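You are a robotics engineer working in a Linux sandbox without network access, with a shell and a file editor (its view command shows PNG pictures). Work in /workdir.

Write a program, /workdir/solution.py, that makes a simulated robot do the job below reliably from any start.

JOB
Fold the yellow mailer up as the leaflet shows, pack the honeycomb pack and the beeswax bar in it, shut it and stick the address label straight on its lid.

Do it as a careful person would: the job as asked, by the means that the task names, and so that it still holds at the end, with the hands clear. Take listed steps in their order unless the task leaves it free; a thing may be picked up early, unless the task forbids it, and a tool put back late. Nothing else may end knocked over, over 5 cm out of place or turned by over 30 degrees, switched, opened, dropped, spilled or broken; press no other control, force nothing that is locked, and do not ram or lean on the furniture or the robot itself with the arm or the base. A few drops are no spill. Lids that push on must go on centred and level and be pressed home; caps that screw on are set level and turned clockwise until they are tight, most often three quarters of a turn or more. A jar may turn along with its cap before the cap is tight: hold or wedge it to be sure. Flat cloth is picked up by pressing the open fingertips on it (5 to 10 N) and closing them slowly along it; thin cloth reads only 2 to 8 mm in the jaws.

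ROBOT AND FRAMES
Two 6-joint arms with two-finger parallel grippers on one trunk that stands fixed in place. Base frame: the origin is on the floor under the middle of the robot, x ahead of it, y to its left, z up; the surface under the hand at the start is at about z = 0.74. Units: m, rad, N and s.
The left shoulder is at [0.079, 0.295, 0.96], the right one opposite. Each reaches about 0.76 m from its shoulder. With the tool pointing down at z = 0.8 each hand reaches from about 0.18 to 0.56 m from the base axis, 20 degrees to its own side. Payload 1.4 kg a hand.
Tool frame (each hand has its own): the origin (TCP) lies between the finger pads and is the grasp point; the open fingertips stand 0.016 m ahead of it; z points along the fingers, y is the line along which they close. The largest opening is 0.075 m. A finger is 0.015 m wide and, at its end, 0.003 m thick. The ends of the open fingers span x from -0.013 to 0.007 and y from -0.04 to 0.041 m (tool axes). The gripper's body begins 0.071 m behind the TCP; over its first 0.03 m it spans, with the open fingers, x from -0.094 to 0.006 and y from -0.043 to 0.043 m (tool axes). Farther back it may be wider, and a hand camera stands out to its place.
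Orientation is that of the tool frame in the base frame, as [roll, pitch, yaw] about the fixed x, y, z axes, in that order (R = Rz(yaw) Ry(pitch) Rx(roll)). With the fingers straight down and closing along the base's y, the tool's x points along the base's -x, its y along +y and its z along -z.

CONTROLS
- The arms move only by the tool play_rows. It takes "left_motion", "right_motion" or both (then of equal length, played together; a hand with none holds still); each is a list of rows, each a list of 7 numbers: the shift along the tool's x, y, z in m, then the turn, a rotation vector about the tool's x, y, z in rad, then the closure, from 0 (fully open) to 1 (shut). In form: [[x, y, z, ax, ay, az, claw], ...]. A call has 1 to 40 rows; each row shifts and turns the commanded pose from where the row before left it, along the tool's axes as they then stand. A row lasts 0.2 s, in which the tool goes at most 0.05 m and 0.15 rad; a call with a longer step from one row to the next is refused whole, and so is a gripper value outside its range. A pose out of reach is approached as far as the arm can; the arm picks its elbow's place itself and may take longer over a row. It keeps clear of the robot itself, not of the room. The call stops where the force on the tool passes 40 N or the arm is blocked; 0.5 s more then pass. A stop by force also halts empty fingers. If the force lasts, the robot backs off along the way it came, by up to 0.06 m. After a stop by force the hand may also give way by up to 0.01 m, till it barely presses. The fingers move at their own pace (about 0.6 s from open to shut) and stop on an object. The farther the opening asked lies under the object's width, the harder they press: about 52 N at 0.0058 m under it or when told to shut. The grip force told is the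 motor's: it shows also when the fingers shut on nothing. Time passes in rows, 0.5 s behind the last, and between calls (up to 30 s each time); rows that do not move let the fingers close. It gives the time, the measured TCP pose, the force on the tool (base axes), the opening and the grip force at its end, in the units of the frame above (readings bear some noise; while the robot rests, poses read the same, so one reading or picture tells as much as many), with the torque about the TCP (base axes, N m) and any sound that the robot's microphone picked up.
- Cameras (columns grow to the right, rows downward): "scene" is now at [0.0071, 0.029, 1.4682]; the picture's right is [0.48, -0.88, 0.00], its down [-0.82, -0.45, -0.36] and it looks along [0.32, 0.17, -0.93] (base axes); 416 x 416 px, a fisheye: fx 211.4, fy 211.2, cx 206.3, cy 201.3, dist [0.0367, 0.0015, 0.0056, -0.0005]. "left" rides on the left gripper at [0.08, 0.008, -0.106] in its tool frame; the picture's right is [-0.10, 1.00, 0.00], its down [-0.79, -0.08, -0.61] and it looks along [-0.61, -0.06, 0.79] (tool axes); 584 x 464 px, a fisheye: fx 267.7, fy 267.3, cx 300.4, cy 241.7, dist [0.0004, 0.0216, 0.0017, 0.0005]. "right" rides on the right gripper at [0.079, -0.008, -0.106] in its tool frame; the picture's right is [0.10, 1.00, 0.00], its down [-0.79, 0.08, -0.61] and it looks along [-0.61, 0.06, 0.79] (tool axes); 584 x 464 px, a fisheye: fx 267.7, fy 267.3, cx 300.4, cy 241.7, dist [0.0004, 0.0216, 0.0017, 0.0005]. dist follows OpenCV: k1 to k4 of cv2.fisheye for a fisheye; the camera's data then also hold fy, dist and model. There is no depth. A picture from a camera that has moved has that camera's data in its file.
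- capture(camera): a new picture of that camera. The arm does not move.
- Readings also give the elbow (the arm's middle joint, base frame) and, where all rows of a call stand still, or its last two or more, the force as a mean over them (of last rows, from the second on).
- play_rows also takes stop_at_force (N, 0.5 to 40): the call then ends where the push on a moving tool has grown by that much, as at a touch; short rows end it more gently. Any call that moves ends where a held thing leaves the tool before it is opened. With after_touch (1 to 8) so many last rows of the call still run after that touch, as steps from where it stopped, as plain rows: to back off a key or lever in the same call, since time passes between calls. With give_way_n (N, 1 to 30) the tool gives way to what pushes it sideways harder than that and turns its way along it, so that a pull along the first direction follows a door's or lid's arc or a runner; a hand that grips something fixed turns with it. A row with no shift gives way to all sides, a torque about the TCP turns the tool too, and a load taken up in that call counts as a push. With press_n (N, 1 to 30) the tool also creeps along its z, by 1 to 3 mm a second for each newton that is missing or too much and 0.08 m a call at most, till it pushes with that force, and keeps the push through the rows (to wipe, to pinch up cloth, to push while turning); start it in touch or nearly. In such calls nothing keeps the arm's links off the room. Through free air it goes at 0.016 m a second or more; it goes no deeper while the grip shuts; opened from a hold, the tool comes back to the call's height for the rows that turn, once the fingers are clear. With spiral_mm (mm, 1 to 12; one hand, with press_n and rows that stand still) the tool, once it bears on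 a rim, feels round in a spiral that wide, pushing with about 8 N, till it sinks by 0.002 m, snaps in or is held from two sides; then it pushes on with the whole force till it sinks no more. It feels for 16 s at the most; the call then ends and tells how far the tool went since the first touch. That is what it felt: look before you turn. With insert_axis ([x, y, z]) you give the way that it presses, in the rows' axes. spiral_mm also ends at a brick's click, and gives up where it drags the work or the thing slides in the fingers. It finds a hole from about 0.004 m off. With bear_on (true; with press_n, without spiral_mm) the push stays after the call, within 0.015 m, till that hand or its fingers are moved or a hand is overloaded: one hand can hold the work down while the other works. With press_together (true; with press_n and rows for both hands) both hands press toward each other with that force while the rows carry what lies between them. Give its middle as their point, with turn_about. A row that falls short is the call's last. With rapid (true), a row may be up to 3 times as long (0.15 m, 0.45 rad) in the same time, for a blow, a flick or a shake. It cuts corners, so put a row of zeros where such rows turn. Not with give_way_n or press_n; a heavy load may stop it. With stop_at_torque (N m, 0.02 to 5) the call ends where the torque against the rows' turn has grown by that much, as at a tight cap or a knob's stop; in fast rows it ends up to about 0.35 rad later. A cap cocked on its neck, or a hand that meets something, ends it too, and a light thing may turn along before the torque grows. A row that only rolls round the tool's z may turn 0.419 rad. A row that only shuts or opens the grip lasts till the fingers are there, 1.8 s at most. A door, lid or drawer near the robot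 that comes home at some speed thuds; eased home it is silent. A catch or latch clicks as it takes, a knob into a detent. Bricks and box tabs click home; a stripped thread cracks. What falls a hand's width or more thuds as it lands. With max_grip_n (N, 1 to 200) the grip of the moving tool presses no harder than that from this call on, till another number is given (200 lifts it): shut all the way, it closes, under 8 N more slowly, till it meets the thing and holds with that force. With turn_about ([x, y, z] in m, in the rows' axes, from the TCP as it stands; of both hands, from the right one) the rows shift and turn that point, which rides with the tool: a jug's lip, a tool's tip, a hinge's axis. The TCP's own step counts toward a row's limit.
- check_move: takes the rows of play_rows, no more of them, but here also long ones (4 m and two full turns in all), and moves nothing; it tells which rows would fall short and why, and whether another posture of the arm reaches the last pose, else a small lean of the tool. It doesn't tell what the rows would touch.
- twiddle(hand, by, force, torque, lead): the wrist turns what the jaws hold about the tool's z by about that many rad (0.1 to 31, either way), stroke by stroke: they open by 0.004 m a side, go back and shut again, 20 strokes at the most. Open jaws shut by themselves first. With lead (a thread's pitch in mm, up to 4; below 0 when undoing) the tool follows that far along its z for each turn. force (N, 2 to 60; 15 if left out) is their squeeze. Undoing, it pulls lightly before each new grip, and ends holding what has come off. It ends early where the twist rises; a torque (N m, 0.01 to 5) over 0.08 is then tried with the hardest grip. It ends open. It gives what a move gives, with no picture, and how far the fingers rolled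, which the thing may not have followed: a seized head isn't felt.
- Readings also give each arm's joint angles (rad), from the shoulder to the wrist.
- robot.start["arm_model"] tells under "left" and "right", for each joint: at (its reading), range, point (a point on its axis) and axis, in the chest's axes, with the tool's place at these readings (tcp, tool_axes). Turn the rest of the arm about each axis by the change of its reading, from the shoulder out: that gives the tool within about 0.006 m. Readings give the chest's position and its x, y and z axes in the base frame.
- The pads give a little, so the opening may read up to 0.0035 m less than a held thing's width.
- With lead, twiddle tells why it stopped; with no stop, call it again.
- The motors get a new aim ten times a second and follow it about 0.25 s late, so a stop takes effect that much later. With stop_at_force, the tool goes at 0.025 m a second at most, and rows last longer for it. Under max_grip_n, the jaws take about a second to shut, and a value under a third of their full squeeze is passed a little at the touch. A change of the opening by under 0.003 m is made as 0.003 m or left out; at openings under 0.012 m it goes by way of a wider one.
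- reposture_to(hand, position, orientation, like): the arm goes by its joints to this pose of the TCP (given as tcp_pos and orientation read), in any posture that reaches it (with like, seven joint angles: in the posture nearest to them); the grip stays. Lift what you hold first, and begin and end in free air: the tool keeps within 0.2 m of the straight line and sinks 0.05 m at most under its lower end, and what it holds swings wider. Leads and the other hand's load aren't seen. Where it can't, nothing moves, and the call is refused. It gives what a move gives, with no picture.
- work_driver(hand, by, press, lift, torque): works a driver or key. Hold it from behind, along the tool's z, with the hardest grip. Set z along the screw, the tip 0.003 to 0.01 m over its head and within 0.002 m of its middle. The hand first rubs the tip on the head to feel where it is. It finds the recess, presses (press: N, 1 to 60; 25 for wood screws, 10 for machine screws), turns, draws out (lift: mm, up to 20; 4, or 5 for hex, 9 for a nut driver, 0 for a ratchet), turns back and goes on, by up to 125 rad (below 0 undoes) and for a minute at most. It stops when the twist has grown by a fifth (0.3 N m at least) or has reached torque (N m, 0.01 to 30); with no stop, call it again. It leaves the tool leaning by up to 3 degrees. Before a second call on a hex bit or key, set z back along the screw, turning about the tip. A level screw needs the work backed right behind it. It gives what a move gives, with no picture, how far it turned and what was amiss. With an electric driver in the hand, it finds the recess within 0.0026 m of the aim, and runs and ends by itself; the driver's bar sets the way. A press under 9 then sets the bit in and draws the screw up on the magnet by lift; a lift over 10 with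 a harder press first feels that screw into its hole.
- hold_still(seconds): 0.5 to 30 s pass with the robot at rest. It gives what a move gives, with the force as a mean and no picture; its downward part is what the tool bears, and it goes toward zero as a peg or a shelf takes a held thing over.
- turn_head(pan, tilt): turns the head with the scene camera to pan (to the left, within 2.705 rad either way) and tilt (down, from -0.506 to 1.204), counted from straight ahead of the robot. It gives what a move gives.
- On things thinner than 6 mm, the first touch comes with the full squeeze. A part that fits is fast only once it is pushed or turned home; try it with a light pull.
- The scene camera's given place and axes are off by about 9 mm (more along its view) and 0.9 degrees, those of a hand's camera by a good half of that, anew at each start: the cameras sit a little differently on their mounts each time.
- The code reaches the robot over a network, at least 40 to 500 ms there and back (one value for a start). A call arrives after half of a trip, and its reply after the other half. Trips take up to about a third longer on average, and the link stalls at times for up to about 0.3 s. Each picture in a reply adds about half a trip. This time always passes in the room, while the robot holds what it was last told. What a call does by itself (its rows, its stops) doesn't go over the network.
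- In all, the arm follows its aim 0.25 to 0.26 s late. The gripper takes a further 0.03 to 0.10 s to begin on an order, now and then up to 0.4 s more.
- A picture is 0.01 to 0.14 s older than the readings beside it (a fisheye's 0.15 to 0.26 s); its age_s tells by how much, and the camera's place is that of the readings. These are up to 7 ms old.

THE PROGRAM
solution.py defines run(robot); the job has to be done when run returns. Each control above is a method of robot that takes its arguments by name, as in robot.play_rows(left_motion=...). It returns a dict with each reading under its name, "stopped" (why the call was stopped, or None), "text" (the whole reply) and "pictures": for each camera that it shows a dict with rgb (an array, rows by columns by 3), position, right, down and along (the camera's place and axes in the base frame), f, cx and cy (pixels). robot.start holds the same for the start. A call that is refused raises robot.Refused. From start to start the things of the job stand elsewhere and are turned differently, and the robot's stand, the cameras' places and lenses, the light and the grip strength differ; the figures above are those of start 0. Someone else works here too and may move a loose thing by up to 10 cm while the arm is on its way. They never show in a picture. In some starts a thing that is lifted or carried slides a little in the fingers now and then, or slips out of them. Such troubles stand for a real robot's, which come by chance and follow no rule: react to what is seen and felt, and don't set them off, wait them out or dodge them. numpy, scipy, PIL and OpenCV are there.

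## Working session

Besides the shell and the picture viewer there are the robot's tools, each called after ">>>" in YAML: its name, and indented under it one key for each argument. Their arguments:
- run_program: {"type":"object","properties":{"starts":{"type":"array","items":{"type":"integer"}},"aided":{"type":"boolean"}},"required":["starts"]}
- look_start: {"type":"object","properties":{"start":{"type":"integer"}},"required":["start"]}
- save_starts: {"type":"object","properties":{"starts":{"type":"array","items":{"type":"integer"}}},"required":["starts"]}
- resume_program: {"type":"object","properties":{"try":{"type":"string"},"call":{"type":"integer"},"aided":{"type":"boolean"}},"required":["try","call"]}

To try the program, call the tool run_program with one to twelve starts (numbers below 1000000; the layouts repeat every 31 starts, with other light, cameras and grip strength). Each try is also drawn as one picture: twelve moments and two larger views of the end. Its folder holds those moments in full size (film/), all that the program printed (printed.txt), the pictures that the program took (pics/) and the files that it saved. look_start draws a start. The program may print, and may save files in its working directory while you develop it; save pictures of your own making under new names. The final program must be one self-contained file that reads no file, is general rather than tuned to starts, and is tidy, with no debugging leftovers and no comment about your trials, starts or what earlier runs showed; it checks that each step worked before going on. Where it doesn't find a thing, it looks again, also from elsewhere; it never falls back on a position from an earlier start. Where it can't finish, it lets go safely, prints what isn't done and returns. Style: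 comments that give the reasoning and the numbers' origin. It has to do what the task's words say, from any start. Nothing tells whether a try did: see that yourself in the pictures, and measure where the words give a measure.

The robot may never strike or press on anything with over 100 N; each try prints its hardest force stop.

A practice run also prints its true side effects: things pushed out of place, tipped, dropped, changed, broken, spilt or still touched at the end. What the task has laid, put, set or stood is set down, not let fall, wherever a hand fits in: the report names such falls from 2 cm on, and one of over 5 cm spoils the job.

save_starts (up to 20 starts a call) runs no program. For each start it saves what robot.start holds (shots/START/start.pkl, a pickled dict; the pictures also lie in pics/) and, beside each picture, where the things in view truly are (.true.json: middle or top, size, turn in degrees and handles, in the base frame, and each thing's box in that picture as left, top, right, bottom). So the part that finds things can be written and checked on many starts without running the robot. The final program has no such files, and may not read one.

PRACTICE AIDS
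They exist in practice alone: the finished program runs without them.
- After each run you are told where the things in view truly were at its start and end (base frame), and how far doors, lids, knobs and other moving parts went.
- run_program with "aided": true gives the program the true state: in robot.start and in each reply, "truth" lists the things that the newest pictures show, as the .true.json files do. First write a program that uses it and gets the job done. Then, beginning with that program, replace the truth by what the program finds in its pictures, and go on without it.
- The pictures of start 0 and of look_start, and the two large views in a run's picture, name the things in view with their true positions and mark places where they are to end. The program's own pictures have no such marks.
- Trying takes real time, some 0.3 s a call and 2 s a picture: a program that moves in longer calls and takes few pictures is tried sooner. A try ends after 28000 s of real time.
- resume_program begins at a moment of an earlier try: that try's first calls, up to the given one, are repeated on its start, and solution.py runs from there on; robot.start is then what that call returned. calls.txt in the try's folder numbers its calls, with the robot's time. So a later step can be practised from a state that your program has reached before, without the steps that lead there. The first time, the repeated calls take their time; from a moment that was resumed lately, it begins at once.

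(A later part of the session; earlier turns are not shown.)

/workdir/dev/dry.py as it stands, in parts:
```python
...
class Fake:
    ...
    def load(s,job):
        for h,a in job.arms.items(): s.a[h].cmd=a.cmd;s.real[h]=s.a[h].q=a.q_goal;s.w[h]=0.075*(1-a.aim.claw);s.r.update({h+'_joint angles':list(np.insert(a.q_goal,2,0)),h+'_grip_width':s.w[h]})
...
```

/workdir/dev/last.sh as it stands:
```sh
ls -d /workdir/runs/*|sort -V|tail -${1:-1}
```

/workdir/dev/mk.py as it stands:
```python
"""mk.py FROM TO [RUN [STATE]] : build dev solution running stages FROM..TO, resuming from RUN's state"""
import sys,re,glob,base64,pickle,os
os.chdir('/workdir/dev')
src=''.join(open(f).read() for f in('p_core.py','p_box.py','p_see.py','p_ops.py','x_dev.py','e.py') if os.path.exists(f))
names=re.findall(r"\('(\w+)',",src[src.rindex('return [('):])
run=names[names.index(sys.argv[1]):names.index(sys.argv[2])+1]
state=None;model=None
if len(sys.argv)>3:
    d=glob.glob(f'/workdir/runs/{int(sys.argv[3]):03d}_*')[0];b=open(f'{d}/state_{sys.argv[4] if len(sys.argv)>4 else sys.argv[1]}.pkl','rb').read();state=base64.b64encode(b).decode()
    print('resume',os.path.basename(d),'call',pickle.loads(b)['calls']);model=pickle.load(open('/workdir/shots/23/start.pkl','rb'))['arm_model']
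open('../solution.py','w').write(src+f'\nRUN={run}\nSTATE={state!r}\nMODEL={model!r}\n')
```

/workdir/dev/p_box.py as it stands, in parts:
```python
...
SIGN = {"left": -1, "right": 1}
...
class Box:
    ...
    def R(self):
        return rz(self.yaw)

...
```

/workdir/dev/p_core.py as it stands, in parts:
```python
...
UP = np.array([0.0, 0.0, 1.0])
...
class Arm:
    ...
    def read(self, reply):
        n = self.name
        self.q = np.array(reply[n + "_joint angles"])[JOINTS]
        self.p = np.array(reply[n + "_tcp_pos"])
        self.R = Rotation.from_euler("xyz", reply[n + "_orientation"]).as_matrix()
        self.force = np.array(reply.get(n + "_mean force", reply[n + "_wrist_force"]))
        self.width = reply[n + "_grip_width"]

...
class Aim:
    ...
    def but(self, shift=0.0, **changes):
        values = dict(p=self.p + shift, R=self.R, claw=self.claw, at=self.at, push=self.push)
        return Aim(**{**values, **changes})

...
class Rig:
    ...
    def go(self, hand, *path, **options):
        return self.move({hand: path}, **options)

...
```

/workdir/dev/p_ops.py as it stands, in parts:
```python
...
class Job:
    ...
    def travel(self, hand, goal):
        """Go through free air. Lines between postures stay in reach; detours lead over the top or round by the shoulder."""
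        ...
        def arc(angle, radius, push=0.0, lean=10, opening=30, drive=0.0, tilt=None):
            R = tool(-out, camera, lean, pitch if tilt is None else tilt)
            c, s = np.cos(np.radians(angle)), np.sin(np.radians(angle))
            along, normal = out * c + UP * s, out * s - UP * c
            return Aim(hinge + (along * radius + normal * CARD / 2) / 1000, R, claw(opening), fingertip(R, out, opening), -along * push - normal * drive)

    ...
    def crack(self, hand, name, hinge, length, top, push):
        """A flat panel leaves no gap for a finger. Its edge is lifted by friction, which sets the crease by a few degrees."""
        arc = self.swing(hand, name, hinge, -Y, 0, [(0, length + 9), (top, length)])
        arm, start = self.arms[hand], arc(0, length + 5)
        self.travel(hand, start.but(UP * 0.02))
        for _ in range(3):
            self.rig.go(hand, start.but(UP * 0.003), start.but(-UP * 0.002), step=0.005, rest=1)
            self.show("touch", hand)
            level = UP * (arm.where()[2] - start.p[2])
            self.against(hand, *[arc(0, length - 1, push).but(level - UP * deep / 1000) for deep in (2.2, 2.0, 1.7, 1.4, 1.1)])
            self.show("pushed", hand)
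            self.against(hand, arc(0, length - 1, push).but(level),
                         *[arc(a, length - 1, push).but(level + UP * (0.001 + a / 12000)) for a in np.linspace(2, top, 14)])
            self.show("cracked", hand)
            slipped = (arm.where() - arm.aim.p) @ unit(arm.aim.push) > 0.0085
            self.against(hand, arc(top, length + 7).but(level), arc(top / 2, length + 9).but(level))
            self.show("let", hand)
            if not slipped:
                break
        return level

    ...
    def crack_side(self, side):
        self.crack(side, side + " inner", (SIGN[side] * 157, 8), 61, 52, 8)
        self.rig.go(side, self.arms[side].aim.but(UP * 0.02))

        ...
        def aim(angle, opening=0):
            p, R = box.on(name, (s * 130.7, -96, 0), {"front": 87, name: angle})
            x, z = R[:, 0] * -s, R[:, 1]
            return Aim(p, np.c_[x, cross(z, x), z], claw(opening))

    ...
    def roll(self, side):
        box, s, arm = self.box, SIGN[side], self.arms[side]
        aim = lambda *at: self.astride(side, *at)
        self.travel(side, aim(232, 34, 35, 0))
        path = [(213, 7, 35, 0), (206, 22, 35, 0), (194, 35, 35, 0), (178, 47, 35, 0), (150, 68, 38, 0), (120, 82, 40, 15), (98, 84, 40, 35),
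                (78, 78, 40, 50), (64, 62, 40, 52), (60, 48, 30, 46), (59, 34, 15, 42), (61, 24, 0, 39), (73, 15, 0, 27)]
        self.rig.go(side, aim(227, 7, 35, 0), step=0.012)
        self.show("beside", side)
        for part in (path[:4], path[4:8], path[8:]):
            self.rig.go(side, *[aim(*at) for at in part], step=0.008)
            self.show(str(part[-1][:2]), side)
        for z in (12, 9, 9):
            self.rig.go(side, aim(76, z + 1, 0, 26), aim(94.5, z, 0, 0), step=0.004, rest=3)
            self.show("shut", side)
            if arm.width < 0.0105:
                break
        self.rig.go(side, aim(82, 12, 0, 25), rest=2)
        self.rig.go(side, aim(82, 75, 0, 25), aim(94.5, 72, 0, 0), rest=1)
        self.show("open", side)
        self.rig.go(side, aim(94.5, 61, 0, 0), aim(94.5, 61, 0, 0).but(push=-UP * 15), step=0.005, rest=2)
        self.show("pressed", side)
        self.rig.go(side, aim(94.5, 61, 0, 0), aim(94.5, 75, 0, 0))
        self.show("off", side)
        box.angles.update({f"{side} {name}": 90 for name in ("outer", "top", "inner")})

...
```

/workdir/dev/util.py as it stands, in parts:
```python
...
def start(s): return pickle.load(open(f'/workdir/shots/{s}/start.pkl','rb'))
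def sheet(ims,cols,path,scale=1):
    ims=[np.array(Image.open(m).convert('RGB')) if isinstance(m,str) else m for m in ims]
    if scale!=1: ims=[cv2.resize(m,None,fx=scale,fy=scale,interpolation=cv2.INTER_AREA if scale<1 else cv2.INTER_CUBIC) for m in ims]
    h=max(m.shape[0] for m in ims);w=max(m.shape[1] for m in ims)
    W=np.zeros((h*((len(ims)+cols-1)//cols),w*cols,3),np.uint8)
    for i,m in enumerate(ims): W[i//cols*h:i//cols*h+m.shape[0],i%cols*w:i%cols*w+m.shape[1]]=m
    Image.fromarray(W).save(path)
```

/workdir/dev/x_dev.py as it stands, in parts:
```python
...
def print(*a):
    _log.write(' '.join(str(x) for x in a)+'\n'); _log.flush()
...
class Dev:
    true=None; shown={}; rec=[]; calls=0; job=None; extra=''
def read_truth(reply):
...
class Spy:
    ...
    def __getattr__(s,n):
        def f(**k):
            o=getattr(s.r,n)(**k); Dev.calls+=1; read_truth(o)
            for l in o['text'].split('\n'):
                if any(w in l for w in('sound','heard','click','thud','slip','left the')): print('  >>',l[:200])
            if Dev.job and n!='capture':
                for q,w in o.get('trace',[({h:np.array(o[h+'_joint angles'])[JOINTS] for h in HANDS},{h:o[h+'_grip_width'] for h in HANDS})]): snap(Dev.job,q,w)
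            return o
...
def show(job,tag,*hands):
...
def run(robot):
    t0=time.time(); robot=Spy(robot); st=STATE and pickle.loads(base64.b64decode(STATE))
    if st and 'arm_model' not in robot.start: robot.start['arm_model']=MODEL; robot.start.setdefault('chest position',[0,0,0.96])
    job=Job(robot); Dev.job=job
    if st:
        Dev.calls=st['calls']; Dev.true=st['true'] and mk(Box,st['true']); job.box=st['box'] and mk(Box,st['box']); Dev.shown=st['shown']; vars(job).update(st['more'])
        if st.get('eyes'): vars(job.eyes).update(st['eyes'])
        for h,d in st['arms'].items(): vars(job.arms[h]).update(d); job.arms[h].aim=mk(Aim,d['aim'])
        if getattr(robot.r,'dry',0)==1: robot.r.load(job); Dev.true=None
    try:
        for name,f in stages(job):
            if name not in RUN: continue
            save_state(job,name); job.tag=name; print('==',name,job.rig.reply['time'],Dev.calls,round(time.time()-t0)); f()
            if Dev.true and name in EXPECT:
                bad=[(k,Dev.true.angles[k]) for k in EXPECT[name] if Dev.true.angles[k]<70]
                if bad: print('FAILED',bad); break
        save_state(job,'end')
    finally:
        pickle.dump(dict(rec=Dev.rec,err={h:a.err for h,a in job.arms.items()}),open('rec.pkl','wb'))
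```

>>> resume_program:
  try: "034_start23"
  call: 77
  aided: true

```text
start 23: the program ran to its end; ended at 340 s after 69 calls; force stops 0; side effects: hp mailer right back ear is still touched; picture: runs/036_start23/film.png
truly, at the start (base frame, m): yellow mailer middle [0.359, -0.012, 0.741], turned -89.0 degrees; honeycomb pack middle [0.346, 0.441, 0.753], turned -119.0 degrees; yellow mailer inside top [0.363, -0.011, 0.743], turned -89.0 degrees; beeswax bar middle [0.333, 0.31, 0.75], turned 158.0 degrees; address label middle [0.385, -0.329, 0.815], turned -125.0 degrees; yellow mailer right outer wall middle [0.36, -0.139, 0.741], turned to -0.0 degrees (shut 90.0, open 0.0); yellow mailer right front ear middle [0.274, -0.133, 0.741], turned to -0.0 degrees (shut 90.0, open 0.0); yellow mailer right wall top middle [0.361, -0.171, 0.741], turned to 0.0 degrees (shut 90.0, open 0.0); yellow mailer front wall middle [0.271, -0.012, 0.741], turned to 0.0 degrees (shut 90.0, open 0.0); yellow mailer right inner wall middle [0.361, -0.203, 0.741], turned to 0.0 degrees (shut 90.0, open 0.0); yellow mailer right back ear middle [0.447, -0.132, 0.741], turned to 0.0 degrees (shut 90.0, open 0.0); yellow mailer back wall middle [0.447, -0.011, 0.741], turned to -0.0 degrees (shut 90.0, open 0.0); yellow mailer left inner wall middle [0.357, 0.18, 0.741], turned to 0.0 degrees (shut 90.0, open 0.0); yellow mailer left front ear middle [0.271, 0.109, 0.741], turned to -0.0 degrees (shut 90.0, open 0.0); yellow mailer left outer wall middle [0.358, 0.116, 0.741], turned to -0.0 degrees (shut 90.0, open 0.0); yellow mailer right lid wing middle [0.536, -0.118, 0.741], turned to 0.0 degrees (shut 90.0, open 0.0)
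truly, at the end (base frame, m): yellow mailer middle [0.397, 0.01, 0.741], turned -88.0 degrees; honeycomb pack middle [0.346, 0.441, 0.753], turned -119.0 degrees; yellow mailer inside top [0.401, 0.011, 0.743], turned -88.0 degrees; beeswax bar middle [0.333, 0.31, 0.75], turned 158.0 degrees; yellow mailer right back ear middle [0.432, -0.082, 0.769], turned to 92.9 degrees (shut 90.0, open 0.0); yellow mailer right front ear middle [0.365, -0.085, 0.771], turned to 90.3 degrees (shut 90.0, open 0.0); yellow mailer right outer wall middle [0.401, -0.117, 0.742], turned to 0.2 degrees (shut 90.0, open 0.0); yellow mailer left front ear middle [0.359, 0.103, 0.771], turned to 91.8 degrees (shut 90.0, open 0.0); yellow mailer left back ear middle [0.426, 0.106, 0.769], turned to 90.6 degrees (shut 90.0, open 0.0); yellow mailer left lid wing middle [0.45, 0.12, 0.858], turned to 0.1 degrees (shut 90.0, open 0.0); yellow mailer right wall top middle [0.402, -0.149, 0.743], turned to 13.3 degrees (shut 90.0, open 0.0); yellow mailer right lid wing middle [0.456, -0.096, 0.858], turned to 0.0 degrees (shut 90.0, open 0.0); yellow mailer left outer wall middle [0.393, 0.138, 0.742], turned to 0.1 degrees (shut 90.0, open 0.0); yellow mailer right inner wall middle [0.402, -0.18, 0.752], turned to 4.1 degrees (shut 90.0, open 0.0); yellow mailer back wall middle [0.455, 0.012, 0.771], turned to 91.2 degrees (shut 90.0, open 0.0); yellow mailer left wall top middle [0.392, 0.17, 0.742], turned to -0.5 degrees (shut 90.0, open 0.0)
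truly, parts that move: yellow mailer right outer wall turns from 90 (shut) to 0 (open) degrees: -0 at the start, -0 to 1.1 on the way, 0.2 at the end; yellow mailer right front ear turns from 90 (shut) to 0 (open) degrees: -0 at the start, -12.2 to 155.5 on the way, 90.3 at the end; yellow mailer right wall top turns from 90 (shut) to 0 (open) degrees: 0 at the start, 0 to 35.1 on the way, 13.3 at the end; yellow mailer front wall turns from 90 (shut) to 0 (open) degrees: 0 at the start, 0 to 87.9 on the way, 86.5 at the end; yellow mailer right inner wall turns from 90 (shut) to 0 (open) degrees: 0 at the start, -0.6 to 17.2 on the way, 4.1 at the end; yellow mailer right back ear turns from 90 (shut) to 0 (open) degrees: 0 at the start, 0 to 92.9 on the way, 92.9 at the end; yellow mailer back wall turns from 90 (shut) to 0 (open) degrees: -0 at the start, -0 to 91.2 on the way, 91.2 at the end; yellow mailer left inner wall turns from 90 (shut) to 0 (open) degrees: 0 at the start, 0 to 0.6 on the way, 0.6 at the end
```

```bash
cd /workdir/dev; cat $(./last.sh)/log.txt | grep -v "ear \|located$\|^pitch\|^hold" | sed -E 's/ +/ /g; s/ w0.0 g3[0-9]//' | cut -c1-190
```

```text
== lc 184.7 77 0
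1 touch l:[-224.3 7.5 1.1] lag[-1.3 -0.5 3.1] F[-1.6 -2.9 9. ]
2 pushed l:[-216.2 7.6 1.8] lag[ 0.8 -0.4 1.9] F[-11.3 0.5 4.9] w31.0 g5
3 cracked l:[-179.5 13.5 49.4] lag[15.5 5.5 -4.8] F[-1.2 -1.2 -1.7]
4 let l:[-218.3 7.8 32.6] lag[ 2.2 -0.2 0.7] F[ 0.3 -0.1 2.2]
5 touch l:[-221.3 7.3 2.6] lag[ 1.7 -0.7 4.6] F[-0. -0.7 11.7]
6 pushed l:[-196.6 8.5 4.6] lag[20.4 0.5 3.1] F[-2.2 2.3 3.3]
7 cracked l:[-178.5 12.5 50.2] lag[16.5 4.5 -5.4] F[-0.4 1. -1.5]
8 let l:[-219. 7.1 34.2] lag[ 1.5 -0.9 0.8] F[ 0.3 -1.4 2.5]
9 touch l:[-220.8 6.6 3. ] lag[ 2.2 -1.4 5. ] F[ 0.3 -2.4 11. ]
10 pushed l:[-191.3 9. 5.4] lag[25.7 1. 3.5] F[-1.1 -0.9 1.4]
11 cracked l:[-178.6 12.6 50.8] lag[16.4 4.6 -5.2] F[-0.3 0.6 -1.4]
12 let l:[-218.6 6.8 33.1] lag[ 1.9 -1.2 -0.7] F[ 0.2 -5.5 1.6]
== swap 217.3 92 34
== rfe 222.6 95 39
17 hold l:[-42.9 18.4 -1.6] lag[-2.9 -3.6 -4.2] F[-1.6 0.4 21.9]
20 pinched r:[129.3 -57.6 38.1] lag[-1.2 -0.4 -0.3] F[ 1.5 -3.4 1.7] w2.2 g50 Rfe=6
26 let go r:[ 94.7 -26.5 39.1] lag[-0. -1.5 -1. ] F[-0.4 0.7 0.2] Rfe=90
== rc 261.8 108 85
29 touch r:[223.3 7.9 0.7] lag[ 0.3 -0.1 2.7] F[ 0.8 -2.1 9. ]
30 pushed r:[214.9 7.3 1.6] lag[-2.1 -0.7 2. ] F[10.4 0.5 6. ] w31.0 g4
31 cracked r:[182.5 11.7 49.2] lag[-12.5 3.7 -4.6] F[ 1.1 -1.2 -0.7] Rt=6
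32 let r:[218.2 8.1 33.3] lag[-2.3 0.1 1.8] F[0.3 0.3 1.7]
33 touch r:[221.4 7.1 0.9] lag[-1.6 -0.9 2.9] F[ 0.3 -2.5 7.1] Rt=3
34 pushed r:[214.8 6.3 1.8] lag[-2.2 -1.7 2. ] F[10.5 -1.3 5. ] w31.0 g5
35 cracked r:[193. 6.7 49.5] lag[-1.9 -1.3 -4.5] F[ 5. -1. -0.8] w30.4 g2 Rt=35 Ri=17
36 let r:[219.4 8.1 33.5] lag[-1.1 0.1 1.8] F[0.4 0.4 2.2] Rt=13 Ri=4
== raise 284.3 119 109
43 pinched l:[-93.8 91.5 38.7] lag[ 0.9 -1.5 1.4] F[0.4 0.5 1.8] w2.2 g50 M(-1,-2,-1) Lbe=90
44 up l:[-93.9 56. 49.5] lag[ 0.8 -1.6 -1.3] F[-0.5 -1.8 11.2] w2.2 g50 M(-1,-2,-1) back=45
47 pinched r:[94.7 56.7 52.4] lag[-0. -0.9 1.6] F[ 1.7 -2.2 1.4] w2.2 g50 M(-1,-2,-1)
48 let go l:[-94. 55.6 49.7] lag[ 0.7 -2. -1.1] F[-0.9 -0.9 -0.1] M(-1,-2,-1)
51 up r:[94.2 23.6 36.5] lag[-0.5 0.6 1.2] F[ 0.7 -2.6 9.7] w2.2 g50 back=90
== lr 315.0 135 140
54 beside l:[-227.2 -15.3 6.5] lag[-0.2 -1.3 -0.5] F[-0.6 -2.1 2.2]
55 (178, 47) l:[-177. -14.3 45.6] lag[ 1. -0.3 -1.4] F[-1.1 1.2 -3.3]
56 (78, 78) l:[-77.6 -15.6 76.9] lag[ 0.4 -1.6 -1.1] F[-2.2 -1.9 1.2]
57 (73, 15) l:[-71.1 -15. 16.1] lag[ 1.9 -1. 1.1] F[ 1. -0.8 1.3] Lfe=93
58 shut l:[-91.8 -16.1 11.9] lag[ 2.7 -2.1 -0.1] F[4.1 0.7 3.4] w2.2 g50 M(2,-0,1) front=88
60 open l:[-93.1 -14.7 71.1] lag[ 1.4 -0.7 -0.9] F[-1.4 -1.2 -1.5] M(2,-0,1)
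61 pressed l:[-108.1 -41.8 45.6] lag[-13.6 -27.8 -15.4] F[-1.2 -1.7 0.4] M(2,-0,1)
62 off l:[-92.5 -14.6 73.3] lag[ 2. -0.6 -1.7] F[-0.9 1.2 -2.7] M(2,-0,1)
FAILED [('left inner', 0.6)]
```

```bash
cd /workdir/dev; python3 - <<'E'
s=open('p_ops.py').read()
s=s.replace("(SIGN[side] * 157, 8), 61, 52, 8)","(SIGN[side] * 157, -7), 61, 52, 8)")
s=s.replace("for a in np.linspace(2, top, 14)])","for a in np.linspace(5, top, 7)])")
s=s.replace("arm, start = self.arms[hand], arc(0, length + 5)","arm, start = self.arms[hand], arc(0, length + 6)")
s=s.replace('''            self.rig.go(hand, start.but(UP * 0.003), start.but(-UP * 0.002), step=0.005, rest=1)''','''            self.rig.go(hand, start.but(UP * 0.02), start.but(UP * 0.012), start.but(UP * 0.003), start.but(-UP * 0.002), step=0.006, rest=1)''')
s=s.replace('''        self.travel(hand, start.but(UP * 0.02))
        for _ in range(3):''','''        self.travel(hand, start.but(UP * 0.025))
        for _ in range(3):''')
open('p_ops.py','w').write(s)
E
python3 mk.py lc look 34 swap
```

```text
resume 034_start23 call 77
```

>>> resume_program:
  try: "034_start23"
  call: 77
  aided: true

```text
start 23: the program ran to its end; ended at 308 s after 57 calls; force stops 0; side effects: hp mailer right back ear is still touched; picture: runs/037_start23/film.png
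truly, at the start (base frame, m): yellow mailer middle [0.359, -0.012, 0.741], turned -89.0 degrees; honeycomb pack middle [0.346, 0.441, 0.753], turned -119.0 degrees; yellow mailer inside top [0.363, -0.011, 0.743], turned -89.0 degrees; beeswax bar middle [0.333, 0.31, 0.75], turned 158.0 degrees; address label middle [0.385, -0.329, 0.815], turned -125.0 degrees; yellow mailer right outer wall middle [0.36, -0.139, 0.741], turned to -0.0 degrees (shut 90.0, open 0.0); yellow mailer right front ear middle [0.274, -0.133, 0.741], turned to -0.0 degrees (shut 90.0, open 0.0); yellow mailer right wall top middle [0.361, -0.171, 0.741], turned to 0.0 degrees (shut 90.0, open 0.0); yellow mailer front wall middle [0.271, -0.012, 0.741], turned to 0.0 degrees (shut 90.0, open 0.0); yellow mailer right inner wall middle [0.361, -0.203, 0.741], turned to 0.0 degrees (shut 90.0, open 0.0); yellow mailer right back ear middle [0.447, -0.132, 0.741], turned to 0.0 degrees (shut 90.0, open 0.0); yellow mailer back wall middle [0.447, -0.011, 0.741], turned to -0.0 degrees (shut 90.0, open 0.0); yellow mailer left inner wall middle [0.357, 0.18, 0.741], turned to 0.0 degrees (shut 90.0, open 0.0); yellow mailer left front ear middle [0.271, 0.109, 0.741], turned to -0.0 degrees (shut 90.0, open 0.0); yellow mailer left outer wall middle [0.358, 0.116, 0.741], turned to -0.0 degrees (shut 90.0, open 0.0); yellow mailer right lid wing middle [0.536, -0.118, 0.741], turned to 0.0 degrees (shut 90.0, open 0.0)
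truly, at the end (base frame, m): yellow mailer middle [0.4, 0.01, 0.741], turned -90.0 degrees; honeycomb pack middle [0.346, 0.441, 0.753], turned -119.0 degrees; yellow mailer inside top [0.404, 0.01, 0.743], turned -90.0 degrees; beeswax bar middle [0.333, 0.31, 0.75], turned 158.0 degrees; address label middle [0.385, -0.329, 0.815], turned -125.0 degrees; yellow mailer right back ear middle [0.431, -0.084, 0.769], turned to 91.8 degrees (shut 90.0, open 0.0); yellow mailer left inner wall middle [0.4, 0.119, 0.801], turned to 59.0 degrees (shut 90.0, open 0.0); yellow mailer right front ear middle [0.365, -0.084, 0.771], turned to 90.7 degrees (shut 90.0, open 0.0); yellow mailer right outer wall middle [0.399, -0.117, 0.742], turned to 0.1 degrees (shut 90.0, open 0.0); yellow mailer left front ear middle [0.365, 0.106, 0.771], turned to 89.0 degrees (shut 90.0, open 0.0); yellow mailer left wall top middle [0.4, 0.147, 0.788], turned to 53.5 degrees (shut 90.0, open 0.0); yellow mailer left outer wall middle [0.4, 0.128, 0.763], turned to 47.8 degrees (shut 90.0, open 0.0); yellow mailer right wall top middle [0.399, -0.15, 0.742], turned to 8.3 degrees (shut 90.0, open 0.0); yellow mailer left back ear middle [0.432, 0.105, 0.769], turned to 89.4 degrees (shut 90.0, open 0.0); yellow mailer left lid wing middle [0.456, 0.118, 0.858], turned to 0.1 degrees (shut 90.0, open 0.0); yellow mailer right lid wing middle [0.456, -0.098, 0.858], turned to 0.0 degrees (shut 90.0, open 0.0)
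truly, parts that move: yellow mailer right outer wall turns from 90 (shut) to 0 (open) degrees: -0 at the start, -0 to 0.2 on the way, 0.1 at the end; yellow mailer right front ear turns from 90 (shut) to 0 (open) degrees: -0 at the start, -12.2 to 155.8 on the way, 90.7 at the end; yellow mailer right wall top turns from 90 (shut) to 0 (open) degrees: 0 at the start, 0 to 28.1 on the way, 8.3 at the end; yellow mailer front wall turns from 90 (shut) to 0 (open) degrees: 0 at the start, 0 to 87.7 on the way, 86.4 at the end; yellow mailer right inner wall turns from 90 (shut) to 0 (open) degrees: 0 at the start, 0 to 22.2 on the way, 5.5 at the end; yellow mailer right back ear turns from 90 (shut) to 0 (open) degrees: 0 at the start, 0 to 92.8 on the way, 91.8 at the end; yellow mailer back wall turns from 90 (shut) to 0 (open) degrees: -0 at the start, -0 to 91.2 on the way, 91.2 at the end; yellow mailer left inner wall turns from 90 (shut) to 0 (open) degrees: 0 at the start, 0 to 111.2 on the way, 59 at the end
```

```bash
cd /workdir/dev; cat $(./last.sh)/log.txt | grep -v "ear \|located$\|^pitch\|^hold\| up \|pinched\|let go" | sed -E 's/ +/ /g; s/ w0.0 g3[0-9]//' | cut -c1-190
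```

```text
== lc 184.7 77 0
1 touch l:[-225.1 -7.5 1. ] lag[-1.1 -0.5 3. ] F[-0.4 -2.3 8.8]
2 pushed l:[-213.6 -7.3 1.5] lag[ 3.4 -0.3 1.6] F[-9.5 2. 5.5] w30.8 g4
3 cracked l:[-196.3 -6.8 49.2] lag[-1.4 0.2 -4.9] F[-4.7 -0.7 -0.7] w30.6 g2 Lo=2 Lt=29 Li=16
4 let l:[-220.9 -7.4 32.1] lag[-0.5 -0.4 0.3] F[0.5 0.4 2.3] Lo=-0 Lt=8 Li=1
== swap 196.0 84 13
== rfe 201.3 87 18
9 hold l:[-43.2 19.6 -1.4] lag[-3.2 -2.4 -4. ] F[-0.9 1.6 20.7]
== rc 240.9 100 64
21 touch r:[224. -7.1 0.8] lag[ 0. -0.1 2.8] F[-0.3 2.4 9.5]
22 pushed r:[215.2 -7.2 1.3] lag[-1.8 -0.2 1.6] F[10.8 0.6 5.2] w30.8 g4
23 cracked r:[195.9 -6.9 48.5] lag[ 0.9 0.1 -5.5] F[ 5.6 -0.8 0.7] w30.6 g2 Rt=28 Ri=22
24 let r:[220.4 -7.2 31.9] lag[-0. -0.2 0.2] F[0.9 0.4 1.7] Rt=8 Ri=6
== raise 252.4 107 77
== lr 282.9 123 110
40 located M(-2,-1,0)
42 beside l:[-228. -14.8 7. ] lag[-1. -0.8 -0. ] F[-0.8 -0.6 2.6]
43 (178, 47) l:[-186.5 -8.7 44.1] lag[-8.5 5.3 -2.9] F[-3.9 1.8 -1.9] M(5,3,-0) Lo=4 Lt=34 Li=15
44 (78, 78) l:[-75.8 -12.3 83.2] lag[2.2 1.7 5.2] F[-0.9 -3.2 4.1] M(4,2,-0) Lo=76 Lt=54 Li=13
45 (73, 15) l:[-68.2 -8.5 19. ] lag[4.8 5.5 4. ] F[2.6 1.5 1.5] M(4,2,-0) Lo=90 Lt=98 Li=57
46 shut l:[-89.7 -8.2 17.1] lag[4.8 5.8 5.1] F[ 2. -2.5 9.3] w8.6 g50 M(5,3,-0) Lfe=90 Lt=69 Li=111
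48 open l:[-93.6 -14.3 71.9] lag[ 0.9 -0.3 -0.1] F[ 0.1 0.4 -0.8] M(2,4,-1) Lo=50 Lt=53 Li=59
49 pressed l:[-95.4 -18.3 57.3] lag[-0.9 -4.3 -3.7] F[ 0.7 0.8 16.5] M(2,4,-1) Lo=48 Lt=57 Li=64
50 off l:[-94.6 -13.7 72.6] lag[-0.1 0.3 -2.4] F[ 0.7 -1. -2.1] M(2,4,-1) Lt=54 Li=59
FAILED [('left inner', 59.0)]
```

```bash
cd /workdir/dev
cat ../runs/029*/log.txt | sed -E 's/ +/ /g; s/ w0.0 g3[0-9]//' | cut -c1-190|tail -22; ls ../runs/029*/ ../runs/029*/film ../runs/037*/film; python3 - <<'E'
import json
T=json.load(open('/workdir/shots/23/pics/000_scene.true.json'))
for t in T['things']:
    if 'right' in t['name'] or t['name'] in('yellow mailer','yellow mailer inside'): print({k:v for k,v in t.items() if k!='box'})
E
```

```text
 back ear 91.3 [93.3 59.3 31. ] [92.6 33.2 29. ] None
4 open r:[ 76.1 -10.5 27. ] lag[-3.9 3.5 3. ] F[ 1.1 -0.4 1.7] M(-2,0,0) Rbe=89 Ro=88 Rt=79 Ri=79
5 moved r:[ 76.8 -11.2 15.1] lag[-3.2 2.8 3.1] F[-0.1 -1.3 3.2] M(-2,0,0) Rt=88 Ri=77
6 shut12 r:[ 94.3 -11.4 14.3] lag[-0.2 2.6 2.3] F[-1.8 0.9 5.6] w8.6 g50 M(-2,-0,0) Ro=90 Rt=75 Ri=105
 outer wall 89.8 [96.2 0.4 1. ] [96.2 0.4 31. ] None
 inner wall 105.1 [90.2 0.1 61. ] [90.2 0.1 33. ] None
 wall top 75.3 [96.2 0.4 59. ] [93.2 0.2 60. ] None
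 back ear 89.5 [93.3 59.3 31. ] [92.6 33.2 30. ] None
7 open r:[ 82.8 -14.6 23.1] lag[ 2.8 -0.6 -0.9] F[-0.3 -0. -2.3] M(-2,-0,0) Rt=78 Ri=102
8 moved r:[ 82.6 -14.6 38.9] lag[ 2.6 -0.6 -1.1] F[-0.5 -0.7 -1.9] M(-2,-0,0)
9 shut40 r:[ 94.7 -13.2 40.1] lag[0.2 0.8 0.1] F[-3.7 3.2 0.1] w8.8 g50 M(-2,0,0)
 wall top 78.6 [97.2 0.4 59. ] [93.2 0.2 60. ] None
 inner wall 101.8 [90.2 0.1 61. ] [90.2 0.1 32. ] None
 outer wall 89.7 [96.2 0.4 1. ] [97.2 0.4 31. ] None
 back ear 89.5 [93.3 59.3 31. ] [93.6 33.3 30. ] None
10 open r:[ 82. -14.8 24.4] lag[ 2. -0.8 0.4] F[ 3.3 -1.5 1.8] M(-2,-0,0)
11 moved r:[ 82. -14.8 24.3] lag[ 2. -0.8 0.3] F[ 1.7 -1.6 1.2] M(-2,-0,0)
12 shut24 r:[ 95.2 -14. 24.5] lag[ 0.7 -0. 0.5] F[-3.2 2.3 0.3] w8.6 g50 Rt=79
 inner wall 101.1 [90.2 0.1 61. ] [90.2 0.1 32. ] None
 outer wall 89.7 [97.2 0.4 1. ] [97.2 0.4 31. ] None
 wall top 79.3 [97.2 -0.6 59. ] [94.2 0.3 60. ] None
 back ear 89.5 [93.3 59.3 31. ] [93.6 33.3 30. ] None
../runs/029_start23/:
calls.txt
film
film.png
log.txt
pics
printed.txt
rec.pkl
solution.py
state_end.pkl
state_pre.pkl
state_probe.pkl

../runs/029_start23/film:
00_239s.png
01_239s.png
02_241s.png
03_241s.png
04_241s.png
05_241s.png
06_254s.png
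07_254s.png
08_254s.png
09_254s.png
10_268s.png
11_268s.png

../runs/037_start23/film:
00_184s.png
01_185s.png
02_196s.png
03_202s.png
04_213s.png
05_225s.png
06_241s.png
07_253s.png
08_268s.png
09_283s.png
10_298s.png
11_308s.png
{'name': 'yellow mailer', 'centre': [0.359, -0.012, 0.741], 'size': [0.196, 0.118, 0.003], 'yaw': -89.0, 'tilt': 0, 'foot_top_z': [0.74, 0.743]}
{'name': 'yellow mailer inside', 'top': [0.363, -0.011, 0.743], 'size': [0.152, 0.091], 'yaw': -89.0}
{'name': 'yellow mailer right outer wall', 'centre': [0.36, -0.139, 0.741], 'moves': 'turns', 'axis': [-1.0, -0.01, 0.0], 'pivot': [0.36, -0.11, 0.741], 'now': -0.0, 'shut_open': [90.0, 0.0]}
{'name': 'yellow mailer right front ear', 'centre': [0.274, -0.133, 0.741], 'handles': [[0.278, -0.154, 0.741]], 'moves': 'turns', 'axis': [-1.0, -0.01, 0.0], 'pivot': [0.271, -0.107, 0.741], 'now': -0.0, 'shut_open': [90.0, 0.0]}
{'name': 'yellow mailer right wall top', 'centre': [0.361, -0.171, 0.741], 'moves': 'turns', 'axis': [-1.0, -0.01, 0.0], 'pivot': [0.361, -0.168, 0.741], 'now': 0.0, 'shut_open': [90.0, 0.0]}
{'name': 'yellow mailer right inner wall', 'centre': [0.361, -0.203, 0.741], 'handles': [[0.361, -0.224, 0.741]], 'moves': 'turns', 'axis': [-1.0, -0.01, 0.0], 'pivot': [0.361, -0.175, 0.741], 'now': 0.0, 'shut_open': [90.0, 0.0]}
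{'name': 'yellow mailer right back ear', 'centre': [0.447, -0.132, 0.741], 'handles': [[0.443, -0.153, 0.741]], 'moves': 'turns', 'axis': [-1.0, -0.01, 0.0], 'pivot': [0.449, -0.106, 0.741], 'now': 0.0, 'shut_open': [90.0, 0.0]}
{'name': 'yellow mailer right lid wing', 'centre': [0.536, -0.118, 0.741], 'handles': [[0.549, -0.138, 0.741]], 'moves': 'turns', 'axis': [-1.0, -0.01, 0.0], 'pivot': [0.533, -0.097, 0.741], 'now': 0.0, 'shut_open': [90.0, 0.0]}
```

```bash
cd /workdir/dev; cat ../runs/029*/log.txt | sed -E 's/ +/ /g; s/ w0.0 g3[0-9]//' | cut -c1-190|head -12; cat ../runs/028*/log.txt | sed -E 's/ +/ /g; s/ w0.0 g3[0-9]//' | cut -c1-190|tail -14; tail -5 ../runs/037*/calls.txt | cut -c1-250; grep -il "click\|sound" ../runs/*/{calls,printed,log}.txt; python3 -c "
from util import *
sheet(['/workdir/runs/029_start23/film/11_268s.png','/workdir/runs/037_start23/film/11_308s.png'],2,'/workdir/v.png')"
```

```text
== probe 240.5 97 0
-1 located
1 pre r:[ 76.1 -10. 26.1] lag[-0.9 4. 2.1] F[-0.4 -0.2 3.5] w22.0 g5 M(-2,0,0) Ro=90 Rt=99 Ri=59
 inner wall 58.7 [89.2 0. 58. ] [79.1 0.6 32. ] None
 outer wall 90.3 [96.2 0.4 1. ] [96.2 0.4 31. ] None
 wall top 99.3 [96.2 0.4 59. ] [93.2 0.2 59. ] None
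 back ear 89.8 [93.3 59.3 31. ] [93.6 33.3 29. ] None
2 15 r:[ 81.8 -10.2 26.6] lag[-3.2 3.8 2.6] F[-0.2 0.5 4.9] w17.6 g24 M(-2,0,0) Rbe=91 Rt=85 Ri=80
 inner wall 79.6 [90.2 0.1 60. ] [82.1 0.7 33. ] None
 outer wall 89.9 [96.2 0.4 1. ] [96.2 0.4 31. ] None
 wall top 84.8 [97.2 0.4 59. ] [93.2 0.2 60. ] None
 back ear 91.3 [93.3 59.3 31. ] [92.6 33.2 29. ] None
130 300.0 s play_rows
131 301.5 s play_rows
132 303.1 s play_rows
133 305.8 s play_rows
134 307.7 s play_rows
```

View /workdir/v.png

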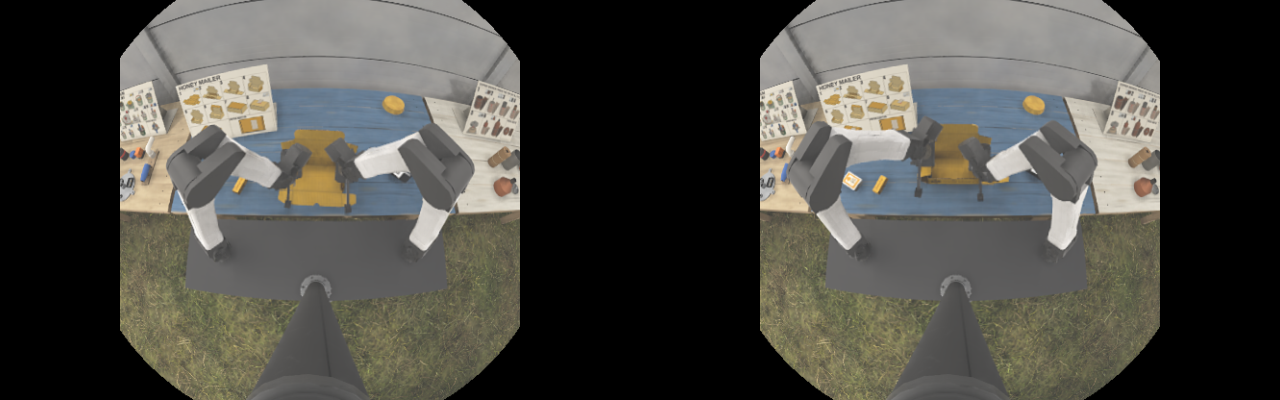

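```bash
cd /workdir/dev; python3 - <<'E'
s=open('p_ops.py').read()
a=s.index("        for z in (12, 9, 9):"); b=s.index("        box.angles.update({f\"{side} {name}\": 90")
s=s[:a]+'''        for z in (10, 8, 8):
            self.rig.go(side, aim(76, z + 1, 0, 26), aim(94.5, z, 0, 0), step=0.004, rest=3, max_grip_n=200)
            self.show("shut", side)
            if arm.width < 0.0105:
                break
        self.rig.go(side, aim(94.5, z, 0, 0), rest=2, max_grip_n=7)
        self.show("eased", side)
        self.rig.go(side, aim(94.5, 4, 0, 0).but(push=arm.aim.R[:, 2] * 18), step=0.004, rest=2)
        self.show("wiped", side)
        self.rig.go(side, aim(94.5, 6, 0, 0))
        self.rig.go(side, aim(82, 7, 0, 25), rest=2, max_grip_n=200)
        self.show("open", side)
        self.rig.go(side, aim(82, 75, 0, 25), aim(92, 72, 0, 0), rest=1)
        self.rig.go(side, aim(92, 61, 0, 0), aim(92, 61, 0, 0).but(push=-UP * 15), step=0.005, rest=2)
        self.show("pressed", side)
        self.rig.go(side, aim(92, 61, 0, 0), aim(92, 75, 0, 0))
        self.show("off", side)
'''+s[b:]
open('p_ops.py','w').write(s)
x=open('x_dev.py').read()
x=x.replace("            for l in o['text'].split('\\n'):","            for kk in o:\n                if kk not in Dev.keys: Dev.keys.add(kk); Dev.calls>Dev.first+1 and kk not in('truth','trace') and print('  key',kk,str(o[kk])[:80])\n            for l in o['text'].split('\\n'):")
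x=x.replace("true=None; shown={};","keys=set(); first=0; true=None; shown={};").replace("Dev.calls=st['calls'];","Dev.first=Dev.calls=st['calls'];")
open('x_dev.py','w').write(x)
E
python3 mk.py lr look 37 && python3 dry.py 23 | head -3
```

```text
resume 037_start23 call 123
lr : r.right front ear 6@0, r.right back ear 0@0, l.left inner 0@8, l.left front ear 0@28, l.left back ear 0@35
shift : r.right front ear 6@52, r.right back ear 0@52, l.left front ear 0@55, l.left outer 0@55, l.left top 0@55, l.left inner 0@55
rr : l.left front ear 0@72, l.left outer 0@72, l.left top 0@72, l.left inner 0@72, r.right inner 0@82, r.right front ear 0@102, r.right back ear 0@109, hh 24@99Exception ignored on flushing sys.stdout:
BrokenPipeError: [Errno 32] Broken pipe
```

>>> resume_program:
  try: "037_start23"
  call: 123
  aided: true

```text
start 23: the program ran to its end; ended at 366 s after 43 calls; force stops 0; side effects: none; picture: runs/038_start23/film.png
truly, at the start (base frame, m): yellow mailer middle [0.359, -0.012, 0.741], turned -89.0 degrees; honeycomb pack middle [0.346, 0.441, 0.753], turned -119.0 degrees; yellow mailer inside top [0.363, -0.011, 0.743], turned -89.0 degrees; beeswax bar middle [0.333, 0.31, 0.75], turned 158.0 degrees; address label middle [0.385, -0.329, 0.815], turned -125.0 degrees; yellow mailer right outer wall middle [0.36, -0.139, 0.741], turned to -0.0 degrees (shut 90.0, open 0.0); yellow mailer right front ear middle [0.274, -0.133, 0.741], turned to -0.0 degrees (shut 90.0, open 0.0); yellow mailer right wall top middle [0.361, -0.171, 0.741], turned to 0.0 degrees (shut 90.0, open 0.0); yellow mailer front wall middle [0.271, -0.012, 0.741], turned to 0.0 degrees (shut 90.0, open 0.0); yellow mailer right inner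 wall middle [0.361, -0.203, 0.741], turned to 0.0 degrees (shut 90.0, open 0.0); yellow mailer right back ear middle [0.447, -0.132, 0.741], turned to 0.0 degrees (shut 90.0, open 0.0); yellow mailer back wall middle [0.447, -0.011, 0.741], turned to -0.0 degrees (shut 90.0, open 0.0); yellow mailer left inner wall middle [0.357, 0.18, 0.741], turned to 0.0 degrees (shut 90.0, open 0.0); yellow mailer left front ear middle [0.271, 0.109, 0.741], turned to -0.0 degrees (shut 90.0, open 0.0); yellow mailer left outer wall middle [0.358, 0.116, 0.741], turned to -0.0 degrees (shut 90.0, open 0.0); yellow mailer right lid wing middle [0.536, -0.118, 0.741], turned to 0.0 degrees (shut 90.0, open 0.0)
truly, at the end (base frame, m): yellow mailer middle [0.385, 0.049, 0.741], turned -91.0 degrees; honeycomb pack middle [0.346, 0.441, 0.753], turned -119.0 degrees; yellow mailer inside top [0.389, 0.049, 0.743], turned -91.0 degrees; beeswax bar middle [0.333, 0.31, 0.75], turned 158.0 degrees; address label middle [0.385, -0.329, 0.815], turned -125.0 degrees; yellow mailer left wall top middle [0.387, 0.144, 0.799], turned to 91.5 degrees (shut 90.0, open 0.0); yellow mailer left front ear middle [0.354, 0.145, 0.77], turned to 89.5 degrees (shut 90.0, open 0.0); yellow mailer left outer wall middle [0.387, 0.147, 0.771], turned to 89.5 degrees (shut 90.0, open 0.0); yellow mailer left inner wall middle [0.387, 0.14, 0.771], turned to 87.8 degrees (shut 90.0, open 0.0); yellow mailer left back ear middle [0.42, 0.143, 0.769], turned to 89.5 degrees (shut 90.0, open 0.0); yellow mailer left lid wing middle [0.446, 0.156, 0.858], turned to 0.1 degrees (shut 90.0, open 0.0); yellow mailer right inner wall middle [0.382, -0.06, 0.807], turned to 56.4 degrees (shut 90.0, open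 0.0); yellow mailer front wall middle [0.325, 0.05, 0.77], turned to 89.1 degrees (shut 90.0, open 0.0); yellow mailer right lid wing middle [0.441, -0.061, 0.858], turned to 0.0 degrees (shut 90.0, open 0.0); yellow mailer right wall top middle [0.382, -0.085, 0.79], turned to 44.0 degrees (shut 90.0, open 0.0); yellow mailer lid middle [0.443, 0.047, 0.857], turned to 0.2 degrees (shut 90.0, open 0.0)
truly, parts that move: yellow mailer right outer wall turns from 90 (shut) to 0 (open) degrees: -0 at the start, -0 to 90.4 on the way, 89.6 at the end; yellow mailer right front ear turns from 90 (shut) to 0 (open) degrees: -0 at the start, -12.2 to 155.8 on the way, 89.3 at the end; yellow mailer right wall top turns from 90 (shut) to 0 (open) degrees: 0 at the start, 0 to 99.2 on the way, 44 at the end; yellow mailer front wall turns from 90 (shut) to 0 (open) degrees: 0 at the start, 0 to 89.1 on the way, 89.1 at the end; yellow mailer right inner wall turns from 90 (shut) to 0 (open) degrees: 0 at the start, 0 to 107.1 on the way, 56.4 at the end; yellow mailer right back ear turns from 90 (shut) to 0 (open) degrees: 0 at the start, 0 to 92.6 on the way, 89.5 at the end; yellow mailer back wall turns from 90 (shut) to 0 (open) degrees: -0 at the start, -0 to 91.3 on the way, 90.1 at the end; yellow mailer left inner wall turns from 90 (shut) to 0 (open) degrees: 0 at the start, 0 to 111.1 on the way, 87.8 at the end
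```

```bash
cd /workdir/dev; cat $(./last.sh)/log.txt | grep -v "ear \|located$\|^pitch\|^hold" | sed -E 's/ +/ /g; s/ w0.0 g3[0-9]//' | cut -c1-190
```

```text
== lr 282.9 123 0
-1 located M(-2,-1,0)
 key time 286.7
 key left_tcp_pos [0.3789, 0.2549, 0.7828]
 key left_orientation [-2.48, 0.391, -2.796]
 key left_wrist_force [-1.2, -0.4, 1.6]
 key left_torque [0.02, 0.03, 0.0]
 key left_grip_width 0.0
 key left_finger_force 38.4
 key left_joint angles [-0.173, 0.384, 0.0, 2.478, -0.225, 0.984, 0.192]
 key left_elbow [0.1769, 0.32, 1.2048]
 key right_tcp_pos [0.4032, -0.0752, 0.786]
 key right_orientation [3.129, 0.836, 3.103]
 key right_wrist_force [-2.9, -2.6, 13.9]
 key right_torque [0.51, -0.24, -0.03]
 key right_grip_width 0.0022
 key right_finger_force 50.3
 key right_joint angles [0.737, 0.489, 0.0, 2.274, -0.298, 2.107, 0.578]
 key right_elbow [0.167, -0.203, 1.193]
 key left joints allow a turn about the tool's z of [2.269, -1.92]
 key chest position [-0.0001, -0.0001, 0.9599]
 key chest axes [[1.0, 0.0, 0.0002], [0.0, 1.0, 0.0], [-0.0002, 0.0, 1.0]]
 key head pan, tilt [0.002, 1.201]
1 beside l:[-227. -14.8 7.4] lag[ 0. -0.8 0.4] F[-0.9 0.2 2. ]
2 (178, 47) l:[-185.9 -8.2 44.5] lag[-7.9 5.8 -2.5] F[-4.1 -1.7 0.9] M(4,3,-0) Lt=39 Li=16
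3 (78, 78) l:[-75.5 -11.9 83.4] lag[2.5 2.1 5.4] F[-2.5 -2.5 3.3] M(4,2,-0) Lo=76 Lt=56 Li=13
4 (73, 15) l:[-68.4 -8.5 18.3] lag[4.6 5.5 3.3] F[-0.3 -1.6 4.4] w26.4 g1 M(4,2,-0) Lo=90 Lt=99 Li=59
 key left_mean force [-3.62, 0.45, 9.45]
 key right_mean force [0.7, -2.05, 8.38]
5 shut l:[-90. -8. 15.1] lag[4.5 6. 5.1] F[-0.5 -3.6 9.4] w8.6 g50 M(5,2,-0) Lfe=90 Lt=69 Li=111
6 eased l:[-90.3 -8.1 14.7] lag[4.2 5.9 4.7] F[-0.2 -3.1 7.6] w9.2 g8 M(5,2,-0) Lt=76 Li=104
 key heard click, click
 >> heard: click, click
7 wiped l:[-91. -3.1 6.5] lag[ 3.5 10.9 2.5] F[ 0.8 -6.3 11.7] w9.2 g9 M(5,2,-0) Lt=81 Li=100
9 open l:[-81.1 -12.7 5.9] lag[ 0.9 1.3 -1.1] F[ 0.7 0.8 -2.1] M(4,2,0)
11 pressed l:[-93.3 -16.7 58.4] lag[-1.3 -2.7 -2.6] F[-0.7 -1.3 17.1] M(1,3,-1) Lt=86 Li=93
12 off l:[-92.6 -13.5 72.6] lag[-0.6 0.5 -2.4] F[ 0.4 -0.1 -1.6] M(1,3,-1)
== shift 313.3 137 63
12 located M(1,3,-1)
15 pinched l:[-95.1 -13.2 33.9] lag[-0.6 0.8 -0.1] F[-1.3 -2.5 0.6] w8.8 g49
 key right joints allow a turn about the tool's z of [1.396, -2.618]
16 let go r:[94.1 19.3 31.8] lag[-0.6 -2.4 -3.5] F[ 0.2 -0.5 -1.4]
19 carried l:[-92.4 -10.9 34.5] lag[2.1 3.1 0.5] F[3.4 2.4 0.8] w8.8 g50 M(3,2,-0)
== rr 327.8 146 85
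22 beside r:[226.7 -15.4 6.4] lag[-0.3 -1.4 -0.6] F[ 1.2 -1.6 2.7]
23 (178, 47) r:[183.4 -10.4 44. ] lag[ 5.4 3.6 -3. ] F[ 3.4 -1.6 0.1] Ro=2 Rt=37 Ri=22
24 (78, 78) r:[ 76.2 -14.1 80.5] lag[-1.8 -0.1 2.5] F[ 3.2 -2.6 3.9] Ro=90 Rt=36 Ri=16
25 (73, 15) r:[72.8 -9.4 18.8] lag[-0.2 4.6 3.8] F[ 1.8 -2. 7.3] w25.7 g3 Rt=99 Ri=59
26 shut r:[94.5 -8.7 15.7] lag[0. 5.3 5.7] F[ 1.2 -1.4 13.2] w8.6 g49 Rbe=90 Rt=73 Ri=107
 >> heard: click, click
27 eased r:[94.9 -8.2 15. ] lag[0.4 5.8 5. ] F[ 2.5 -3.3 10. ] w9.2 g9 Rt=80 Ri=100
28 wiped r:[96.6 -2.9 5.3] lag[ 2.1 11.1 1.3] F[ 1.8 -6.3 11.6] w9.2 g8
30 open r:[ 82.4 -13.5 5.9] lag[ 0.4 0.5 -1.1] F[-1.7 1.8 -2. ] Ri=98
32 pressed r:[ 99.6 -20. 55.8] lag[ 7.6 -6. -5.2] F[ 0.2 0.3 14.5] w8.4 g50 M(6,-2,-1) Rt=82
33 off r:[ 98.2 -17. 68.3] lag[ 6.2 -3. -6.7] F[ 0.1 1.6 -10.7] w8.4 g50 M(6,-2,-1) tilt2 Lt=90 Li=91 Rt=80 Ri=100
== go 358.8 160 142
33 located M(6,-2,-1) tilt2
 key stopped in row 3 (right hand) the held thing left the tool; the commanded pose is now the measured one
 >> stopped in row 3 (right hand): the held thing left the tool; the commanded pose is now the measured one
stopped: stopped in row 3 (right hand): the held thing left the tool; the commanded pose is now the measured one []
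== look 362.3 163 151
35 located M(23,-4,-0) tilt2 Lt=93 Li=88 Rt=44 Ri=57
36 let go l:[-102.3 2. 42.1] lag[22.3 13.3 8.1] F[-0. 0.1 -2.5]
```

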